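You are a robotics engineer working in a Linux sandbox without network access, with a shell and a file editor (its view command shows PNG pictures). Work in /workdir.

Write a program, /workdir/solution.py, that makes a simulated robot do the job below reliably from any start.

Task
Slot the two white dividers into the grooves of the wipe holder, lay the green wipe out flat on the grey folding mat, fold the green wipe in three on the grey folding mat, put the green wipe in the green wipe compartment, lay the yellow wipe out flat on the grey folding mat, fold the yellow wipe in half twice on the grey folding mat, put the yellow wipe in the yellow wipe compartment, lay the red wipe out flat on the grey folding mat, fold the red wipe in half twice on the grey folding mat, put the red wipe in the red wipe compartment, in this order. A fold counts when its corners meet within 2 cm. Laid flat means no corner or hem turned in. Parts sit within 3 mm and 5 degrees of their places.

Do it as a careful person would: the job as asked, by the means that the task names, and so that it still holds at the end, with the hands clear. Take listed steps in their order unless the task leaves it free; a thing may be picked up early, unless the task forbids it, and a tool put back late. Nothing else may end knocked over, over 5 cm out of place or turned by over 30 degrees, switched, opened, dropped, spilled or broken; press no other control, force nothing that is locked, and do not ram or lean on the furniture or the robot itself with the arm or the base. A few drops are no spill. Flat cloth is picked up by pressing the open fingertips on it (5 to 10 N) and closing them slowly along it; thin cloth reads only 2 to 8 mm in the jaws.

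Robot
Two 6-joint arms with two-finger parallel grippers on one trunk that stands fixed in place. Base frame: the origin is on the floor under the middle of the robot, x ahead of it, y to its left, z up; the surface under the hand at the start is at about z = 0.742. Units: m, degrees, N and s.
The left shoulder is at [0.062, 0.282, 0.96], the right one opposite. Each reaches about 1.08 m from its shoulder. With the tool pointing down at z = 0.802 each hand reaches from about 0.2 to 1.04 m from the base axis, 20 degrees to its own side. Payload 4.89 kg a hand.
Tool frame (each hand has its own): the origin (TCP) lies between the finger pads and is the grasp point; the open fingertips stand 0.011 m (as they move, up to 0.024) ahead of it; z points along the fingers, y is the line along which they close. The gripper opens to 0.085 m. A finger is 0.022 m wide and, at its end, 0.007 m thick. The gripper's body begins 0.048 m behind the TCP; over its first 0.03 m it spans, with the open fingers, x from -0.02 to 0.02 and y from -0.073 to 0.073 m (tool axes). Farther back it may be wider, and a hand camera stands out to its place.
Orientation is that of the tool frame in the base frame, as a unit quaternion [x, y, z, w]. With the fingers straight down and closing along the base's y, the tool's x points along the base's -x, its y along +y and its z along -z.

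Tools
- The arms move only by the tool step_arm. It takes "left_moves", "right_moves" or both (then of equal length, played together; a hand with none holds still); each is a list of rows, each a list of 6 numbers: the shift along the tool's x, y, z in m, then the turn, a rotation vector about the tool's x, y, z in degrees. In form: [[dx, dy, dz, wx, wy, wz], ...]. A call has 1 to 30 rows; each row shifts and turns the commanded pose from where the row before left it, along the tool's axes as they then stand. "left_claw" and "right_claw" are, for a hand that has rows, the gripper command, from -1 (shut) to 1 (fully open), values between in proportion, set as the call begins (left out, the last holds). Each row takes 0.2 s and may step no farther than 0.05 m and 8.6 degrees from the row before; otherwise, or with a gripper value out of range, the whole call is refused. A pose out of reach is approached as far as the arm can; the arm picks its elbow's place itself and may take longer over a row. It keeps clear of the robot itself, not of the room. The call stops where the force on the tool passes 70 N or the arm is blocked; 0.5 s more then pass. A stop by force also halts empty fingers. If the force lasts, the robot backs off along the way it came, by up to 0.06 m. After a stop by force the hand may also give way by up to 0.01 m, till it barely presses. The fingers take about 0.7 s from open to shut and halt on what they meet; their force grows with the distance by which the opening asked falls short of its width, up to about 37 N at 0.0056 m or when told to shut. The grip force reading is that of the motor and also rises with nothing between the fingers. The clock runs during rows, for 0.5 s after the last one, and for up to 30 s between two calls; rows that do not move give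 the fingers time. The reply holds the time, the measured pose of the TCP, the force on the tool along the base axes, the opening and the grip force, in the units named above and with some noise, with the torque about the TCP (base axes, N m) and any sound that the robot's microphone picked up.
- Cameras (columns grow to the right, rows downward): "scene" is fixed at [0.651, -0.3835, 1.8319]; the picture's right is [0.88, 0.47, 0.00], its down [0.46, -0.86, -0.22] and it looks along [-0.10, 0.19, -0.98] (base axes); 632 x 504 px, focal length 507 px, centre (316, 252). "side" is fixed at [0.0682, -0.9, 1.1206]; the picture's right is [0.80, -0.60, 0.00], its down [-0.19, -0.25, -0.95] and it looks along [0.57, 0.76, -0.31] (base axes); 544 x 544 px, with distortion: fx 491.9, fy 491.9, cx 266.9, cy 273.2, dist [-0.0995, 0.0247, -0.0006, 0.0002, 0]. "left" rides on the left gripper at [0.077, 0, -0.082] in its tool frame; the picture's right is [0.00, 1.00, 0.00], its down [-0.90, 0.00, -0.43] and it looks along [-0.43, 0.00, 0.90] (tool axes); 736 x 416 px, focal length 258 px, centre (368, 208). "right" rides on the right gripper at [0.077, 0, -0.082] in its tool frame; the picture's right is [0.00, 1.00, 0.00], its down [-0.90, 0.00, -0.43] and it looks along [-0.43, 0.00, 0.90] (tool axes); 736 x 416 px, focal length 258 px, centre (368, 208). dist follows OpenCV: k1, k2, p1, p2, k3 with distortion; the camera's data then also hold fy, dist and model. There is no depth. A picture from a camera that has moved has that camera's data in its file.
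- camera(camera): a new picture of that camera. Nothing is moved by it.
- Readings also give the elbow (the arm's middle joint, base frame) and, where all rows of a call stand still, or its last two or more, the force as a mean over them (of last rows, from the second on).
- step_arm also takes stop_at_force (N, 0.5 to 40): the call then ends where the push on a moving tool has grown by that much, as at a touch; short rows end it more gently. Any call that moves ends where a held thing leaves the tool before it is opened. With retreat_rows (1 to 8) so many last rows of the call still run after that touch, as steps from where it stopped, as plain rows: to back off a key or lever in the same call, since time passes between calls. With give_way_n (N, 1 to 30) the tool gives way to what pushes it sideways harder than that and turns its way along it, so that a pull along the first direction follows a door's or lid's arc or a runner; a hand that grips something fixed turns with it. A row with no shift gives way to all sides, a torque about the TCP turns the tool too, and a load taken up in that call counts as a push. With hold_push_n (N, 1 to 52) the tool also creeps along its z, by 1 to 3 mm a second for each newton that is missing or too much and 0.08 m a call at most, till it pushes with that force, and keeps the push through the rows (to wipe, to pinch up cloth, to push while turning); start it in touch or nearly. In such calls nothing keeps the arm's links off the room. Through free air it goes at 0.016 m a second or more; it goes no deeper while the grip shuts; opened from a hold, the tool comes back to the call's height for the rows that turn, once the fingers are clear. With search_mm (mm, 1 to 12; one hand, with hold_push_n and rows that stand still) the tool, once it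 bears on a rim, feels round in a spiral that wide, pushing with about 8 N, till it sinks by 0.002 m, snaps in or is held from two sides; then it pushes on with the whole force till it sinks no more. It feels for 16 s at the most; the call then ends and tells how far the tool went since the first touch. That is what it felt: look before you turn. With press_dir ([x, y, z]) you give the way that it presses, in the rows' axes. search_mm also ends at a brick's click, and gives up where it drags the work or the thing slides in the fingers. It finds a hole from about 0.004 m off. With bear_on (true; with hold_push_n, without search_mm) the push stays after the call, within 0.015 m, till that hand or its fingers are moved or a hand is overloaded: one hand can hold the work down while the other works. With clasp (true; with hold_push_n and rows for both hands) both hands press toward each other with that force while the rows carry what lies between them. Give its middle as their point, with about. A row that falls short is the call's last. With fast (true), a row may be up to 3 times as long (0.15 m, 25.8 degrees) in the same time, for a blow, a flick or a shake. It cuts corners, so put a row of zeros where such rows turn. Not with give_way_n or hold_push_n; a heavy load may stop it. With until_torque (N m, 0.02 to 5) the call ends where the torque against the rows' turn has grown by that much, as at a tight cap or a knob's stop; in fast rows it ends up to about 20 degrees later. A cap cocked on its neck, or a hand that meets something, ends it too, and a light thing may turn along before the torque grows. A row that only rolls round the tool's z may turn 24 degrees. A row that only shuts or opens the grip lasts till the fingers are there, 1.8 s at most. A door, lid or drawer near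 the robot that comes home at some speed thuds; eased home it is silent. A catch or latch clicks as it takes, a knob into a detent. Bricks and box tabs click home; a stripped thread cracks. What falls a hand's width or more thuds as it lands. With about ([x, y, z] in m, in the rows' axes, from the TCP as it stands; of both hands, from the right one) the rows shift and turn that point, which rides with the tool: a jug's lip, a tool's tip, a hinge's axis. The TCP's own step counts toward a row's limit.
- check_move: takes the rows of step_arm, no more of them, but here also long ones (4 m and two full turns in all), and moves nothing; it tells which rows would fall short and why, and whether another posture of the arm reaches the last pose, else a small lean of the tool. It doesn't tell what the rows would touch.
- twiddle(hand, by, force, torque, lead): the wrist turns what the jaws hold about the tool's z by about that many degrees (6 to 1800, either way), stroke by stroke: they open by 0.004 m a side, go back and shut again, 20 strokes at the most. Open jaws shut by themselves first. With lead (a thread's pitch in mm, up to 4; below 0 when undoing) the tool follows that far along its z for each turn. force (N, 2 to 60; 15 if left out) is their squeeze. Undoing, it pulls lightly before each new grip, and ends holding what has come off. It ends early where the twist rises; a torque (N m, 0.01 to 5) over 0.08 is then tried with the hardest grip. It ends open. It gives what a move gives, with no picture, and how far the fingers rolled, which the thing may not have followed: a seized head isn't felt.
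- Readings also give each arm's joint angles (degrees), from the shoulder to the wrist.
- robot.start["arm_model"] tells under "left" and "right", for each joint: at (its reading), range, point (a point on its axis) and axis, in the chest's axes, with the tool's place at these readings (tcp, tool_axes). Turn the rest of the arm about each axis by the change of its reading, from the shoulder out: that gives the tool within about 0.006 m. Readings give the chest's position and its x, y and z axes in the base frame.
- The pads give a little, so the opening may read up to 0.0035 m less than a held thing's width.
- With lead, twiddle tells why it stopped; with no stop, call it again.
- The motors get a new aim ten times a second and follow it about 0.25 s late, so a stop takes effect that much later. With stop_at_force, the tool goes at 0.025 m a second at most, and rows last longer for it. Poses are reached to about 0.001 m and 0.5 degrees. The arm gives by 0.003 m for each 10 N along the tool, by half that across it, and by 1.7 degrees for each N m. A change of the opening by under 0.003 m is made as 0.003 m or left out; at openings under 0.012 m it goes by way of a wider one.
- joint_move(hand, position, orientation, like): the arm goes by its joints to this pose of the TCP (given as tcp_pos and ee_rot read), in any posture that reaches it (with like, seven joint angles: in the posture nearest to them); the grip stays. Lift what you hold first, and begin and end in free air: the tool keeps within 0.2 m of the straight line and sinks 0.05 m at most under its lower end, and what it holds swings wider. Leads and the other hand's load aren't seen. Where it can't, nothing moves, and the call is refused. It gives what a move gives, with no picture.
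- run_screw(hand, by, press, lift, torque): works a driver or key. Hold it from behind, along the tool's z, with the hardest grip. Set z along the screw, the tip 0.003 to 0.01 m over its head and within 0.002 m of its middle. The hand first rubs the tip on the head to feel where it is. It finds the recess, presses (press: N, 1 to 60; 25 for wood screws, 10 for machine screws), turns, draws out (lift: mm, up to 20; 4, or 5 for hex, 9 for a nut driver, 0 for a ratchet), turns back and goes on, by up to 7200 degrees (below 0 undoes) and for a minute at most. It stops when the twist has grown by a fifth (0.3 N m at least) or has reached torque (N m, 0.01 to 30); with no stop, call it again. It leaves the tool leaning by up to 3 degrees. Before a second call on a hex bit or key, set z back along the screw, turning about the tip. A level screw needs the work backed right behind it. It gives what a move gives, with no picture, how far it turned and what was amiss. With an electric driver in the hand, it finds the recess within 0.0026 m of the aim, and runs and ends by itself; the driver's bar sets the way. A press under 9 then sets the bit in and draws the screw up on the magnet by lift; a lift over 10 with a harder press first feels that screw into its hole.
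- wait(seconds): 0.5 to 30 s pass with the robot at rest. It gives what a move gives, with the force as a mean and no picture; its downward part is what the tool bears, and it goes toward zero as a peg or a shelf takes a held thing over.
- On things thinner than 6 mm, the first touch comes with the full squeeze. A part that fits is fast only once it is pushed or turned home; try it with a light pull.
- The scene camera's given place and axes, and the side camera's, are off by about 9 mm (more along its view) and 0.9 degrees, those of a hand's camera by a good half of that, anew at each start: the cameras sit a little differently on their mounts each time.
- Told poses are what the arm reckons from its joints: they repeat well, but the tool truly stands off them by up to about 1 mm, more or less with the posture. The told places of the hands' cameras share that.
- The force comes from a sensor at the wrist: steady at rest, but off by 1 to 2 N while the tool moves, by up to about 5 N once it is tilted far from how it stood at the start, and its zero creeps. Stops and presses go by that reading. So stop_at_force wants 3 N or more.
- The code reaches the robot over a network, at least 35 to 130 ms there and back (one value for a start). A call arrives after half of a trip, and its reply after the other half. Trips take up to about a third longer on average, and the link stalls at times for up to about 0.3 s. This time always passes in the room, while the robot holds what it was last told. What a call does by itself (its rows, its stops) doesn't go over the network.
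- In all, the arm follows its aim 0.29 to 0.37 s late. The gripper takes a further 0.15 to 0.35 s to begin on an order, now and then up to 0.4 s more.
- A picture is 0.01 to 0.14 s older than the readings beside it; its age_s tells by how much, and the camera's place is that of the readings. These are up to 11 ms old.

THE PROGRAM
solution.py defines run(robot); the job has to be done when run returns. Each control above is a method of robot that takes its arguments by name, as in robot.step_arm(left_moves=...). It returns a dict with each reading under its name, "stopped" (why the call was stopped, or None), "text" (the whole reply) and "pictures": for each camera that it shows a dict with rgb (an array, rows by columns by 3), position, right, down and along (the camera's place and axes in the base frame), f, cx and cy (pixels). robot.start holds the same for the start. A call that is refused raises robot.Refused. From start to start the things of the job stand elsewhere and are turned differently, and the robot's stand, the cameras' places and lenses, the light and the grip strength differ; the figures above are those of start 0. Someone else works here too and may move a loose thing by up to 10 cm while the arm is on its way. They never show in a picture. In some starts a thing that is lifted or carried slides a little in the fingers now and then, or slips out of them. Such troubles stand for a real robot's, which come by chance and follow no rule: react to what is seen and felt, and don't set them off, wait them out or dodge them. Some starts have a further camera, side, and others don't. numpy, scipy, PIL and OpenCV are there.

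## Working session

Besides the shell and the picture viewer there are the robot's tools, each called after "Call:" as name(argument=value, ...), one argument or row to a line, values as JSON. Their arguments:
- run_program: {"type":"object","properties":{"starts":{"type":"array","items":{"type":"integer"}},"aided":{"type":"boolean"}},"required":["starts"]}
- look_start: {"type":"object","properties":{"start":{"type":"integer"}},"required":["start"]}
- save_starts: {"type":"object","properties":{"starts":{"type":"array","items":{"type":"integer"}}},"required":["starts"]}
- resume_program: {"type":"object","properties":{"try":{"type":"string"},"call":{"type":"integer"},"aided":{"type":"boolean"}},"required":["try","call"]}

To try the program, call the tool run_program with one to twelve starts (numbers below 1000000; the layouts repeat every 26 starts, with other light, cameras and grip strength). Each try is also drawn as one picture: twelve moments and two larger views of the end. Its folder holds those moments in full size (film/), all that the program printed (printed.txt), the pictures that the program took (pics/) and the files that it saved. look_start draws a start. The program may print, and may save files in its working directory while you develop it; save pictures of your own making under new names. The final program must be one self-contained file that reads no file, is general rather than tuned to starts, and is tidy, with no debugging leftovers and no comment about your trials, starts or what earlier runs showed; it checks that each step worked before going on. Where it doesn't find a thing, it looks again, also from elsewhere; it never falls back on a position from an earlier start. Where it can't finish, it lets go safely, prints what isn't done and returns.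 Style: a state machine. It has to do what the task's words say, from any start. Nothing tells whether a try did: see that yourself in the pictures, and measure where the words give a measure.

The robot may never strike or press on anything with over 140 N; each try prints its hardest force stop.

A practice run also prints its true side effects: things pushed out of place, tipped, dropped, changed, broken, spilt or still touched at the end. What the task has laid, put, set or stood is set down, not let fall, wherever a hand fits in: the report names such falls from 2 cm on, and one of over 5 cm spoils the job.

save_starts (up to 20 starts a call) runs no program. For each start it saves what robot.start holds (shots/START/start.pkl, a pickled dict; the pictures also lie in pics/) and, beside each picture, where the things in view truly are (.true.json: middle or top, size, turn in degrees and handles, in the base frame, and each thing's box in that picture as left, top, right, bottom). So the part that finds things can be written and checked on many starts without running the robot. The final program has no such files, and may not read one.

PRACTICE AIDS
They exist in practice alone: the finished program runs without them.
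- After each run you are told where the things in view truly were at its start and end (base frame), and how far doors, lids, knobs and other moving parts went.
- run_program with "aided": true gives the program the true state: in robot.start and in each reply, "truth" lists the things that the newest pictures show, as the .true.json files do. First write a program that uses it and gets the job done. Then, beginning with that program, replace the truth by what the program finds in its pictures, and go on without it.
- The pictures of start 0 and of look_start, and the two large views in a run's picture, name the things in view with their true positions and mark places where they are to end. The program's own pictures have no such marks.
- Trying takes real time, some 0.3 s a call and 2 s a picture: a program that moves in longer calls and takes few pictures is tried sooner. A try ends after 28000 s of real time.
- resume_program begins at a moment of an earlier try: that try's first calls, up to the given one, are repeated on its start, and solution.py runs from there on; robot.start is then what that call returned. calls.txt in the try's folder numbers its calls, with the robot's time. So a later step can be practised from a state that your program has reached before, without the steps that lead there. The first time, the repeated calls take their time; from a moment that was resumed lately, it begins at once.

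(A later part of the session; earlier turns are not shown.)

```bash
cd /workdir && wc -l src/*.py && cat src/a_head.py src/dbg.py src/b_motion.py
```

```text
   53 src/a_head.py
  181 src/b_motion.py
  113 src/c_camera.py
  161 src/d_survey.py
   73 src/dbg.py
  110 src/e_cell.py
  164 src/f_dividers.py
  133 src/g_shape.py
  211 src/h_cloth.py
  199 src/i_flat.py
  324 src/j_fold.py
  181 src/k_job.py
 1903 total
"""Slots two dividers into a wipe holder, then flattens, folds and stows three wipes."""
from collections import Counter
from dataclasses import dataclass, replace
from enum import Enum, auto

import cv2
import numpy as np
from scipy import ndimage
from scipy.optimize import least_squares
from scipy.spatial.transform import Rotation

HANDS = ("left", "right")
SIDE = {"left": 1.0, "right": -1.0}
OTHER = {"left": "right", "right": "left"}
UP = np.array([0.0, 0.0, 1.0])


class StepFailed(Exception):
    """A step did not give the result that it should."""


def unit(v):
    v = np.asarray(v, float)
    return v / max(np.linalg.norm(v), 1e-9)


def dist(a, b):
    return float(np.linalg.norm(np.asarray(a) - np.asarray(b)))


def perp(v):
    return np.array([-v[1], v[0]])


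def cross(a, b):
    return a[0] * b[1] - a[1] * b[0]


def heading(v):
    return float(np.degrees(np.arctan2(v[1], v[0])))


def toward(degrees):
    return np.array([np.cos(np.radians(degrees)), np.sin(np.radians(degrees))])


def wrap(degrees, period=360.0):
    return (degrees + period / 2) % period - period / 2


def at(xy, z):
    return np.array([xy[0], xy[1], z], float)


import time, pickle, os, sys, json  #DBG
np.set_printoptions(precision=4, suppress=True, linewidth=200)
T0 = time.time()
def log(*a):
    with open('log.txt', 'a') as f: print(f'[{time.time()-T0:5.0f}]', *a, file=f)
NCALL = [0]
def dbg_move(arms, part, t_real, t_sim, options):
    L = arms.reading
    for t in L.get('truth') or []:
        if t['name'].endswith('wipe'): TRUTH[t['name']] = t
    s = ' '.join(f"{h[0]} {L[h+'_tcp_pos']} e{1000*dist(L[h+'_tcp_pos'],part[h][-1].pos):.0f} F{L[h+'_force']} o{L[h+'_opening']}" for h in part)
    extra = [l for l in L['text'].split('\n') if not (l.startswith(('t:', 'left_', 'right_', 'chest', 'truth')) or 'joints allow' in l)]
    log(f"  t={L['t']:.1f} ({L['t']-t_sim:.1f}s, real {time.time()-t_real:.1f})", s, options or '', (L['stopped'] or '')[:110], [e[:200] for e in extra if not L['stopped'] or e[:30] not in L['stopped']] or '')
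def truth_of(reply, name):
    return [t for t in (reply.get('truth') or []) if t['name'] == name]
def save_img(name, rgb):
    cv2.imwrite(name + '.jpg', np.ascontiguousarray(rgb[..., ::-1]), [cv2.IMWRITE_JPEG_QUALITY, 92])
def save_pkl(name, obj):
    pickle.dump(obj, open(name + '.pkl', 'wb'))
TRUTH = {}
NLOOK = [0]
def dbg_look(cell, view, reply):
    NLOOK[0] += 1
    TRUTH.pop('white divider', None)
    for t in reply.get('truth') or []:
        if t['name'] == 'white divider': TRUTH.setdefault(t['name'], []).append(t)
        else: TRUTH[t['name']] = t
    pic = dict(view.picture); pic['rgb'] = np.asarray(reply['pictures'][view.name]['rgb'])
    save_pkl(f'look{NLOOK[0]:03d}_{view.name}', {'pic': pic, 'name': view.name, 'error': cell.errors[view.name], 'gains': cell.gains[view.name], 'truth': dict(TRUTH), 'mat': cell.mat and (cell.mat.origin, cell.mat.turn), 'holder': cell.holder and (cell.holder.origin, cell.holder.turn), 't': cell.arms.reading['t']})
    log('look', NLOOK[0], view.name)
def dbg_wipe(cell, colour, tag):
    t = TRUTH.get(colour + ' wipe')
    if t:
        c = np.array(t['own_corners'])
        log('TRUTH', tag, colour, 'open', t['lies_open'], 'top', t['top_z'], 'sides', [round(dist(c[i], c[(i+1) % 4]), 3) for i in range(4)], (c - at(cell.mat.origin, 0.741)).round(3).tolist())
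def guarded(f):
    def g(robot):
        try: f(robot)
        except Exception:
            import traceback; log(traceback.format_exc()); print('EXC', traceback.format_exc()[-200:])
    return g
NSNAP = [0]
def snap(robot, hand, crop=True):
    p = np.asarray(robot.camera(camera=hand)['pictures'][hand]['rgb']); NSNAP[0] += 1
    save_img(f'snap{NSNAP[0]:02d}', p[110:340, 208:528] if crop is True else p[crop] if crop else p)
P = dict(book=True, nose=True, hem=0.055, nlean=45.0, nmid=0.024, syaw=90.0, ply=1.5, place=0.0, hold=0.018, looks=60, redo=True, push3=15.0, gfar=0.005, glean=45, iron_below=35, first=0.004, inside=0.016, roll=24.0, rub=5.0, in_left=0.014, farlean=-0.01, both=0.0, least=0.0034, drag=0.011, scoop=0.010, least4=0.002, lean1=45, snaps=False, ropen=0.045, rpush=7.0, rlast=0.013, rstages=3, film='', gbite=0.037, tents=False)
def start_number():
    try: return int(os.getcwd().split('start')[-1])
    except ValueError: return 0
def dbg_fold(cell, colour, tag):
    t = TRUTH.get(colour + ' wipe')
    if not t: return
    c = 1000 * (np.array(t['own_corners']) - at(cell.mat.origin, 0.741))
    d = c[:, None] - c[None]; d2 = np.linalg.norm(d[..., :2], axis=-1); d3 = np.linalg.norm(d, axis=-1)
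    near = (d2 < 45)
    log('TRUE', tag, colour[0], t['lies_open'], ' '.join('%.0f,%.0f,%.0f' % tuple(p) for p in c), 'max2d %.0f 3d %.0f' % (d2[near].max(), d3[near].max()) if near.sum() > 4 else '')
def dbg_hang(cloth, hand, tag):
    tip = cloth.arms.measured(hand).tip
    for t in cloth.arms.reading.get('truth') or []:
        if t['name'].endswith('wipe') and t['name'][:-5] == P.get('colour'):
            log('HANG', tag, ' '.join('%.0f,%.0f,%.0f' % tuple(p) for p in 1000 * (np.array(t['own_corners']) - tip)))
def dbg_now(cell, colour, tag):
    for t in cell.arms.reading.get('truth') or []:
        if t['name'].endswith('wipe'): TRUTH[t['name']] = t
    dbg_fold(cell, colour, tag)
def dbg_stage(cloth, grips):
    R = cloth.arms.reading
    log('STAGE', ' '.join('%s o%.0f F%.0f T%.2f' % (h[0], 1000 * R[h + '_opening'], R[h + '_force'][2], np.array(R[h + '_torque'])[:2] @ toward(g.yaw)) for h, g in grips.items()))
    for h, g in grips.items():
        if P.get('tents') and isinstance(g, Ridge) and 0.020 < R[h + '_opening'] < 0.039:
            v = cloth.cell.look(h); log('TENT', h, NLOOK[0], round(1000 * R[h + '_opening']), json.dumps([*np.round(g.middle, 4), round(g.yaw, 1), g.lean]))
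        if h[0] in P['film']: snap(cloth.cell.robot, h, (slice(190, 300), slice(288, 448)))

# ---------------------------------------------------------------- arms

FULL_OPENING = 0.085
TIP = 0.024                 # fingertips ahead of the TCP with the jaws nearly shut
FINGER = 0.007              # thickness of a fingertip
TOOL_LENGTH = 0.242         # wrist centre to TCP
WRIST_LINK = 0.100
WRIST_OFFSET = 0.134        # wrist centre beside the plane of the arm
ARM_SPAN = 0.812            # upper arm and forearm, almost stretched


@dataclass(frozen=True)
class Pose:
    """A TCP pose. The hand camera faces along `yaw`; `lean` is the horizontal
    direction in which the fingers point, its length their angle from the vertical."""
    pos: np.ndarray
    yaw: float = 0.0
    lean: tuple = (0.0, 0.0)

    @property
    def axes(self):
        tilt = Rotation.from_rotvec([self.lean[1], -self.lean[0], 0.0], degrees=True)
        turn = Rotation.from_euler("z", self.yaw, degrees=True)
        return (tilt * turn).as_matrix() @ np.diag([-1.0, 1.0, -1.0])

    @property
    def tip(self):
        return self.pos + TIP * self.axes[:, 2]

    @staticmethod
    def with_tip(tip, yaw=0.0, lean=(0.0, 0.0)):
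        pose = Pose(np.asarray(tip, float), yaw, tuple(lean))
        return pose.shifted(-TIP * pose.axes[:, 2])

    @staticmethod
    def from_axes(pos, axes, near_yaw):
        z = axes[:, 2]
        lean = unit(z[:2]) * np.degrees(np.arccos(np.clip(-z[2], -1, 1)))
        turn = Pose(pos, 0.0, lean).axes.T @ axes
        yaw = -np.degrees(np.arctan2(turn[1, 0], turn[0, 0]))
        return Pose(np.array(pos, float), near_yaw + wrap(yaw - near_yaw), tuple(lean))

    def shifted(self, by):
        return replace(self, pos=self.pos + np.asarray(by, float))

    def raised(self, by):
        return self.shifted(by * UP)

    def at_height(self, z):
        return replace(self, pos=at(self.pos, z))

    def blend(self, other, t):
        lean = (1 - t) * np.asarray(self.lean) + t * np.asarray(other.lean)
        return Pose((1 - t) * self.pos + t * other.pos, (1 - t) * self.yaw + t * other.yaw, tuple(lean))

    def angle_to(self, other):
        return float(np.hypot(self.yaw - other.yaw, dist(self.lean, other.lean)))


def eased(poses, rows):
    if rows == 1:
        return poses
    table = np.array([[*p.pos, p.yaw, *p.lean] for p in poses])
    table = np.pad(table, ((rows - 1, rows - 1), (0, 0)), mode="edge")
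    means = np.lib.stride_tricks.sliding_window_view(table, rows, axis=0).mean(axis=-1)
    return [Pose(m[:3], m[3], tuple(m[4:])) for m in means]


def claw_for(opening):
    return float(np.clip(2 * opening / FULL_OPENING - 1, -1, 1))


class Arms:
    """Turns paths of poses into step_arm calls and keeps track of the commanded poses."""

    def __init__(self, robot):
        self.robot = robot
        self.reading = robot.start
        chest = np.array(robot.start["chest position"])
        self.shoulder = {h: chest + robot.start["arm_model"][h]["point"][0] for h in HANDS}
        self.aim = {h: self.measured(h) for h in HANDS}

    def measured(self, hand):
        axes = Rotation.from_quat(self.reading[hand + "_ee_rot"]).as_matrix()
        joints = self.reading[hand + "_joint angles"]
        return Pose.from_axes(self.reading[hand + "_tcp_pos"], axes, SIDE[hand] * (joints[-1] - joints[0]))

    def opening(self, hand):
        return self.reading[hand + "_opening"]

    def force(self, hand):
        return np.array(self.reading.get(hand + "_mean force", self.reading[hand + "_force"]))

    def links(self, hand, pose):
        """The wrist centre, the end of the forearm and the heading of the arm's plane."""
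        z = pose.axes[:, 2]
        centre = pose.pos - TOOL_LENGTH * z
        out = (centre - self.shoulder[hand])[:2]
        offset = np.degrees(np.arcsin(min(1.0, WRIST_OFFSET / np.linalg.norm(out))))
        azimuth = heading(out) + SIDE[hand] * offset
        normal = at(perp(toward(azimuth)), 0.0)
        forearm_end = centre - WRIST_LINK * unit(np.cross(z, normal)) + SIDE[hand] * WRIST_OFFSET * normal
        return centre, forearm_end, azimuth

    def spare_reach(self, hand, pose):
        """How far the pose is inside the arm's reach (m); below zero it is out of reach."""
        _, forearm_end, azimuth = self.links(hand, pose)
        span = dist(forearm_end, self.shoulder[hand])
        return min(ARM_SPAN - span, span - 0.17, (165.0 - abs(pose.yaw - azimuth)) / 100)

    def within_reach(self, hand, pose, level=False, spare=0.012):
        """The pose, leaned outward about the fingertips as far as the reach asks for.
        With `level` it leans only about the closing line, so both fingertips stay equally high."""
        out = unit((pose.pos - self.shoulder[hand])[:2])
        if level:
            out = toward(pose.yaw) * np.sign(out @ toward(pose.yaw))
        tries = [Pose.with_tip(pose.tip, pose.yaw, np.asarray(pose.lean) + angle * out) for angle in range(0, 46, 3)]
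        fitting = [p for p in tries if self.spare_reach(hand, p) >= spare]
        return fitting[0] if fitting else max(tries, key=lambda p: self.spare_reach(hand, p))

    def move(self, paths, step=0.048, opening=None, rest=0, ease=1, **options):
        """Leads one or both hands through their poses; returns why it was stopped, or None.
        `ease` spreads each change of speed over so many rows, which keeps a hanging cloth from swinging."""
        paths = {h: [p] if isinstance(p, Pose) else list(p) for h, p in paths.items()}
        turn_step = 24.0 if options.get("fast") else 8.3
        poses = {h: [self.aim[h]] for h in paths}
        for goals in zip(*paths.values()):
            legs = [(h, poses[h][-1], goal) for h, goal in zip(paths, goals)]
            count = max(max(dist(a.pos, b.pos) / step, a.angle_to(b) / turn_step) for _, a, b in legs)
            count = max(1, int(np.ceil(count)))
            for h, a, b in legs:
                poses[h] += [a.blend(b, k / count) for k in range(1, count + 1)]
        for h in paths:
            poses[h] = eased(poses[h], ease) + [poses[h][-1]] * rest
        total = len(next(iter(poses.values()))) - 1
        for first in range(0, total, 30):
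            part = {h: poses[h][first:first + 31] for h in paths}
            call = {h + "_moves": [self._row(a, b) for a, b in zip(p, p[1:])] for h, p in part.items()}
            if opening is not None:
                call.update({h + "_claw": claw_for(opening) for h in paths})
            t_real, t_sim = time.time(), self.reading["t"]  #DBG
            self.reading = self.robot.step_arm(**call, **options)
            dbg_move(self, part, t_real, t_sim, options)  #DBG
            for h in paths:
                self._track(h, part[h][-1], pressing=bool(options.keys() & {"hold_push_n", "stop_at_force"}))
            if self.reading["stopped"]:
                return self.reading["stopped"]
        return None

    def would_meet(self, goals):
        """Whether the arms would be in each other's way with the hands at these poses."""
        if len(goals) < 2:
            return False
        over = {h: self.within_reach(h, goal.raised(0.1)) for h, goal in goals.items()}
        paths = {h: [self.aim[h].blend(over[h], t) for t in (0.0, 0.25, 0.5, 0.75, 1.0)] + [goals[h]] for h in goals}
        reply = self.robot.check_move(**{h + "_moves": [self._row(a, b) for a, b in zip(p, p[1:])] for h, p in paths.items()})
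        log('CHECK', reply['text'][:200])  #DBG
        return "other arm" in reply["text"]

    def grip(self, hands, opening, rest=0, **options):
        return self.move({h: self.aim[h] for h in hands}, opening=opening, rest=rest, **options)

    def wait(self, seconds):
        self.reading = self.robot.wait(seconds=seconds)

    def _track(self, hand, wanted, pressing):
        """Where the arm did not get to its aim, the robot goes on from where the tool stands."""
        actual = self.measured(hand)
        if pressing:
            along = actual.axes[:, 2]
            actual = actual.shifted(0.0003 * max(0.0, -self.force(hand) @ along) * along)
        arrived = dist(actual.pos, wanted.pos) < 0.0012 and actual.angle_to(wanted) < 0.7
        self.aim[hand] = wanted if arrived else actual

    @staticmethod
    def _row(a, b):
        shift = a.axes.T @ (b.pos - a.pos)
        turn = Rotation.from_matrix(a.axes.T @ b.axes).as_rotvec(degrees=True)
        return [round(float(v), 6) for v in (*shift, *turn)]
```

```bash
cd /workdir && cat src/e_cell.py src/h_cloth.py
```

```text
# ---------------------------------------------------------------- the work cell

TRAVEL_Z = 0.90             # a TCP at this height clears everything on the table


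class Cell:
    """The arms and the cameras, with what is known of the holder and the mat."""

    def __init__(self, robot):
        self.robot = robot
        self.arms = Arms(robot)
        self.errors = {name: np.zeros(7) for name in ("scene", *HANDS)}
        self.gains = {name: np.ones(3) for name in self.errors}
        self.holder = self.mat = None

    def look(self, camera):
        reply = self.robot.camera(camera=camera)
        picture = dict(reply["pictures"][camera])
        picture["rgb"] = np.asarray(picture["rgb"], np.float32) * self.gains[camera].astype(np.float32)
        if camera in HANDS:
            picture["opening"] = self.arms.opening(camera)
        view = View(camera, picture, self.errors[camera])
        dbg_look(self, view, reply)  #DBG
        return view

    def travel(self, goals, opening=FULL_OPENING):
        """Takes empty hands to their goals, by way of a height that is clear."""
        arms = self.arms
        low = {h: arms.aim[h].raised(max(0.0, TRAVEL_Z - 0.04 - arms.aim[h].pos[2])) for h in goals}
        if any(dist(low[h].pos, arms.aim[h].pos) > 0.02 for h in goals):
            arms.move({h: arms.within_reach(h, low[h]) for h in goals}, step=0.1, fast=True)
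        paths = {}
        for h, goal in goals.items():
            over = [p.at_height(max(p.pos[2], TRAVEL_Z)) for p in (arms.aim[h], goal)]
            paths[h] = [arms.within_reach(h, p) for p in over] + [goal]
        for _ in range(2):
            arms.move(paths, step=0.13, opening=opening, fast=True)
            if all(dist(arms.measured(h).pos, goals[h].pos) < 0.008 for h in goals):
                return
            paths = goals
        raise StepFailed("a hand did not get to its place")

    def parked(self, hand):
        """A pose beside the mat, out of the other hand's way."""
        middle = self.mat.origin if self.mat else (0.55, 0.0)
        return Pose(np.array([0.48, middle[1] + SIDE[hand] * 0.42, 1.05]))

    def viewpoint(self, hand, target, height, yaw=0.0, z=MAT_Z):
        """The pose whose camera, `height` above the target, has it in the middle of its clear field."""
        shift = 0.077 - 0.19 * height
        pose = Pose(at(np.asarray(target)[:2] + shift * toward(yaw), z + height - 0.082), yaw)
        return self.arms.within_reach(hand, pose)

    def look_at(self, hand, target, height, yaw=0.0):
        """A picture from above the target, with the other hand out of the way."""
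        self.travel({hand: self.viewpoint(hand, target, height, yaw), OTHER[hand]: self.parked(OTHER[hand])})
        return self.look(hand)

    def survey(self):
        """Finds the holder and the mat, and calibrates the cameras on their edges."""
        self.travel({h: self.parked(h) for h in HANDS})
        views = self._first_sight()
        holder, mat = self.holder, self.mat
        rounds = [(mat.origin, 0.45, 0.0, holder.place((-0.03, 0.0)), 0.36, 0.0),
                  (mat.place((0.0, -0.08)), 0.30, -80.0, holder.place((-0.01, -0.08)), 0.24, -90.0),
                  (mat.place((-0.04, 0.06)), 0.26, 60.0, holder.place((-0.01, -0.02)), 0.22, 90.0)]
        for left_target, left_height, left_yaw, right_target, right_height, right_yaw in rounds:
            self.travel({"left": self.viewpoint("left", left_target, left_height, left_yaw),
                         "right": self.viewpoint("right", right_target, right_height, right_yaw)})
            views += [self.look(h) for h in HANDS]
        holder = find_holder(views[-5]) or holder
        mat = find_mat(views[-6]) or mat
        sightings = []
        for view in views:
            guesses = (self.holder, self.mat) if view.name == "scene" else (holder, mat)
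            for marks, guess in zip((HOLDER_MARKS, MAT_MARKS), guesses):
                _, pixels, found = marks.trace(view, guess)
                if found.sum() >= 12:
                    sightings.append((view, marks, pixels, found))
        holder, mat, errors, misfit = adjust(sightings, holder, mat)
        log('survey', holder, mat, {k: (v * 1000).round(1).tolist() for k, v in errors.items()}, misfit, [(v.name[0], int(f.sum())) for v, _, _, f in sightings])  #DBG
        if misfit > 0.001 or not set(HANDS) <= set(errors):
            raise StepFailed("the pictures of the holder and the mat do not agree")
        self.holder, self.mat = holder, mat
        self.errors.update(errors)
        for name in self.gains:
            self._balance([v.with_error(self.errors[name]) for v in views if v.name == name])

    def _first_sight(self):
        """A rough idea of the holder and the mat: from the scene camera, else from the hands'."""
        views = [self.look("scene")]
        self.holder, self.mat = find_holder(views[0]), find_mat(views[0])
        if self.holder and self.mat:
            return views
        for hand, y in (("right", -0.35), ("right", -0.1), ("left", 0.1), ("left", 0.35)):
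            view = self.look_at(hand, (0.6, y), 0.5)
            self.holder, self.mat = self.holder or find_holder(view), self.mat or find_mat(view)
            if self.holder and self.mat:
                return []
        raise StepFailed("the holder or the mat was not found")

    def _balance(self, views):
        """Takes out a camera's colour cast, with the grey mat as the reference."""
        tops = [TopView(view, self.mat.origin, 0.15, cell=0.005) for view in views]
        grey = np.concatenate([top.rgb[top.seen] for top in tops] or [np.zeros((0, 3))])
        if len(grey) > 200:
            grey = np.median(grey, axis=0)
            self.gains[views[0].name] *= grey.mean() / grey * MAT_TINT


# ---------------------------------------------------------------- handling cloth

PLY = 0.001                 # thickness of one layer
BITE = 0.034                # how much cloth a pinch gathers at a hem
PINCH_OPENING = 0.039
HELD = 0.0005               # the jaws read more than this with cloth between them
JAMMED = 0.0055             # and more than this where the gathered cloth stands crosswise between them


def tip_shortfall(opening):
    """How far the fingertips stand back from their shut position at this opening."""
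    return 0.0567 - np.sqrt(0.057 ** 2 - (opening / 2 - 0.006) ** 2)


def spreading_lean(apart):
    """Hands that work close together lean away from each other."""
    return float(np.interp(apart, (0.10, 0.23), (30.0, 0.0)))


@dataclass(frozen=True)
class Grip:
    """A pinch across an edge of a wipe. The inner finger stays where it is set down on the cloth;
    the outer one runs along the ground and gathers all layers against it."""
    edge: np.ndarray
    inward: np.ndarray
    yaw: float
    layers: int = 1
    lean: float = 0.0       # about the closing line, the fingers pointing along the yaw
    ground: float = MAT_Z
    bite: float = BITE
    hover = 0.003

    @property
    def opening(self):
        return self.bite + 0.005

    @property
    def push(self):
        return (7.0, 7.0, 10.0, P['push3'])[self.layers]

    @property
    def stages(self):
        return (0.026, 0.013, 0.0) if self.layers < 3 else tuple(np.linspace(self.opening, 0.014, round(self.bite / 0.01) + 1)[1:])

    def pose(self, opening):
        """The hand tilts as it shuts, so that the outer finger stays down."""
        gap = max(opening, 0.006)
        if self.layers < 2:
            slope = (self.layers + 1) * PLY / (self.opening + FINGER)
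        else:
            slope = (self.layers + 1) / 2 * PLY / (gap + FINGER)
        height = self.ground + slope * (gap / 2 + FINGER) + 0.011 * abs(np.sin(np.radians(self.lean)))
        lean = np.degrees(np.arcsin(slope)) * self.inward + self.lean * toward(self.yaw)
        pose = Pose.with_tip(at(self.edge + (self.bite - gap / 2) * self.inward, height), self.yaw, lean)
        return pose.shifted(tip_shortfall(opening) * pose.axes[:, 2])


@dataclass(frozen=True)
class Ridge:
    """A pinch on the line of a fold, which runs along the yaw. Both fingers draw the cloth in and raise it."""
    middle: np.ndarray
    yaw: float
    lean: float = 0.0       # as for a Grip
    push: float = 7.0
    opening, hover, stages = 0.045, 0.004, (0.0343, 0.0237, 0.013)

    def pose(self, opening):
        height = MAT_Z + 0.011 * abs(np.sin(np.radians(self.lean)))
        pose = Pose.with_tip(at(self.middle, height), self.yaw, self.lean * toward(self.yaw))
        return pose.shifted(tip_shortfall(opening) * pose.axes[:, 2])


class Cloth:
    """What the hands do with a wipe."""

    def __init__(self, cell):
        self.cell, self.arms = cell, cell.arms

    def fitted(self, hand, grip):
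        """The grip, leaned as far as the arm's reach asks for; None if it is out of reach."""
        out = np.sign((grip.edge - self.arms.shoulder[hand][:2]) @ toward(grip.yaw))
        for extra in range(0, 31, 3):
            leaned = replace(grip, lean=grip.lean + out * extra)
            pose = leaned.pose(grip.opening)
            if min(self.arms.spare_reach(hand, p) for p in (pose, pose.raised(0.045))) > 0.01:
                return leaned
            if out * grip.lean < 0:
                break
        return None

    def holds(self, hands):
        return all(self.arms.opening(h) > HELD for h in hands)

    def approach(self, poses, opening, colour, shape):
        """Brings the hands down to their poses, after a last look whether the wipe still lies as `shape` has it."""
        goals = {h: self.cell.parked(h) for h in HANDS} | {h: pose.raised(0.042) for h, pose in poses.items()}
        self.cell.travel(goals, opening=opening)
        if has_moved(self.cell.look(next(iter(poses))), colour, shape):
            raise StepFailed("the wipe has been moved")
        if self.arms.move(poses, step=0.022):
            raise StepFailed("a hand met something above the wipe")

    def pinch(self, grips, colour, shape):
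        opening = max(grip.opening for grip in grips.values())
        self.approach({h: grip.pose(opening).raised(grip.hover) for h, grip in grips.items()}, opening, colour, shape)
        self.gather(grips)

    def gather(self, grips):
        """Presses the open fingertips on the cloth and closes them slowly along it."""
        arms, kind = self.arms, max(grips.values(), key=lambda grip: grip.push)
        poses = {h: grip.pose(kind.opening) for h, grip in grips.items()}
        arms.grip(grips, None, rest=2, hold_push_n=kind.push)
        for opening in kind.stages:
            if kind.stages[-1]: dbg_stage(self, grips)  #DBG
            lift = {h: arms.aim[h].pos[2] - poses[h].pos[2] for h in grips}
            poses = {h: grip.pose(opening) for h, grip in grips.items()}
            arms.move({h: poses[h].raised(lift[h]) for h in grips}, opening=opening, hold_push_n=kind.push)
        if kind.stages[-1]:
            dbg_stage(self, grips)  #DBG
            arms.move({h: arms.aim[h].raised(0.0003 * kind.push) for h in grips})
            arms.grip(grips, 0.0)
        else:
            self.settle(grips)
        log('PINCH', [(h[0], getattr(g, 'layers', 'R'), round(g.lean), arms.opening(h)) for h, g in grips.items()])  #DBG
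        if not self.holds(grips):
            raise StepFailed("the pinch did not catch the wipe")

    def settle(self, hands):
        """Shuts the jaws firmly; where the gathered cloth jams them, they ease and shut again."""
        arms = self.arms
        if max(arms.opening(h) for h in hands) > 0.003:
            arms.grip(hands, 0.0)
        jammed = [h for h in hands if arms.opening(h) > JAMMED]
        if jammed:
            arms.grip(jammed, max(arms.opening(h) for h in jammed) + 0.006)
            arms.grip(jammed, 0.0)

    def carry(self, paths, **options):
        """Leads the holding hands through their poses."""
        arms = self.arms
        stopped = arms.move({h: [arms.within_reach(h, p) for p in path] for h, path in paths.items()}, **options)
        if not self.holds(paths):
            raise StepFailed("the wipe slipped from the fingers")
        if stopped and "stop_at_force" not in options:
            raise StepFailed("a hand met something on its way")

    def smooth_off(self, ways, layers):
        """Lets go, and strokes the gathered edge flat with the hind finger."""
        arms, opening = self.arms, 0.05
        arms.grip(ways, opening)
        paths = {}
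        for h, way in ways.items():
            here = arms.aim[h]
            level = here.raised(MAT_Z + (layers + 3.5) * PLY - tip_shortfall(opening) - here.tip[2])
            reach = opening / 2 + BITE + 0.006
            paths[h] = [level, level.shifted(at(reach * way, 0.0)), level.shifted(at(reach * way, 0.05))]
        arms.move({h: [arms.within_reach(h, p, level=True) for p in path] for h, path in paths.items()}, step=0.014)

    def draw_out(self, hand):
        """Hangs the wipe from one hand and lays it out aslant across the mat."""
        mat, here = self.cell.mat, self.arms.aim[hand]
        start, end = mat.place((-0.15, -0.10)), mat.place((0.11, 0.15))
        way = unit(end - start)
        yaw = heading(way) - 90
        self.carry({hand: [Pose.with_tip(at(here.tip, MAT_Z + 0.32), here.yaw),
                           Pose.with_tip(at(start, MAT_Z + 0.39), yaw)]}, ease=4)
        self.carry({hand: [Pose.with_tip(at(start, MAT_Z + 0.33), yaw),
                           Pose.with_tip(at(end, MAT_Z + 0.010), yaw)]}, step=0.04, ease=4)
        self.smooth_off({hand: way}, 4)

    def spread(self):
        """Hangs the wipe taut between both hands and draws it over the table's edge onto the mat."""
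        mat, arms = self.cell.mat, self.arms

        def poses(width, lean, *places):
            middle = 0.012 + max(0.0, width / 2 - 0.13)
            yaws = {h: mat.turn - 90 * SIDE[h] for h in HANDS}
            return {h: [Pose.with_tip(at(mat.place((x, middle + SIDE[h] * width / 2)), MAT_Z + z), yaws[h],
                                      lean * toward(yaws[h])) for x, z in places] for h in HANDS}

        width = dist(arms.aim["left"].tip, arms.aim["right"].tip)
        lean = spreading_lean(width)
        paths = poses(width, lean, (-0.12, 0.30), (-0.215, 0.30))
        self.carry({h: [arms.aim[h].raised(0.10)] + paths[h] for h in HANDS}, ease=3)
        self.carry(poses(0.37, lean, (-0.215, 0.30)), step=0.01, stop_at_force=3)
        width = dist(arms.aim["left"].tip, arms.aim["right"].tip) - 0.006
        log('width', round(width, 3))  #DBG
        self.carry(poses(width, spreading_lean(width), (-0.215, 0.20), (-0.08, 0.12), (0.105, 0.006)), step=0.035, ease=4)
        self.smooth_off({h: toward(mat.turn) for h in HANDS}, 1)

    def stroke(self, hand, start, end):
        """Strokes just above the cloth with the shut fingers, which lays down what stands up."""
        yaw = wrap(heading(end - start) + 90, 180)
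        first, last = (Pose.with_tip(at(p, MAT_Z + 3.5 * PLY), yaw) for p in (start, end))
        path = [self.arms.within_reach(hand, p) for p in (first.raised(0.04), first, last, last.raised(0.04))]
        self.cell.travel({hand: path[0], OTHER[hand]: self.cell.parked(OTHER[hand])}, opening=0.0)
        self.arms.move({hand: path[1:]}, step=0.016)

    def let_go(self):
        """Frees the hands after a mishap. A wipe that hangs from a hand is laid on the mat first."""
        arms = self.arms
        holding = [h for h in HANDS if HELD < arms.opening(h) < 0.02 and arms.aim[h].tip[2] > MAT_Z + 0.03]
        for hand in HANDS:
            if hand not in holding[:1] and arms.opening(hand) < 0.03:
                arms.grip([hand], PINCH_OPENING)
        if holding:
            hand, other = holding[0], OTHER[holding[0]]
            arms.move({other: arms.within_reach(other, arms.aim[other].shifted((0.0, 0.06 * SIDE[other], 0.06)))})
            self.cell.travel({other: self.cell.parked(other)})
            self.draw_out(hand)
```

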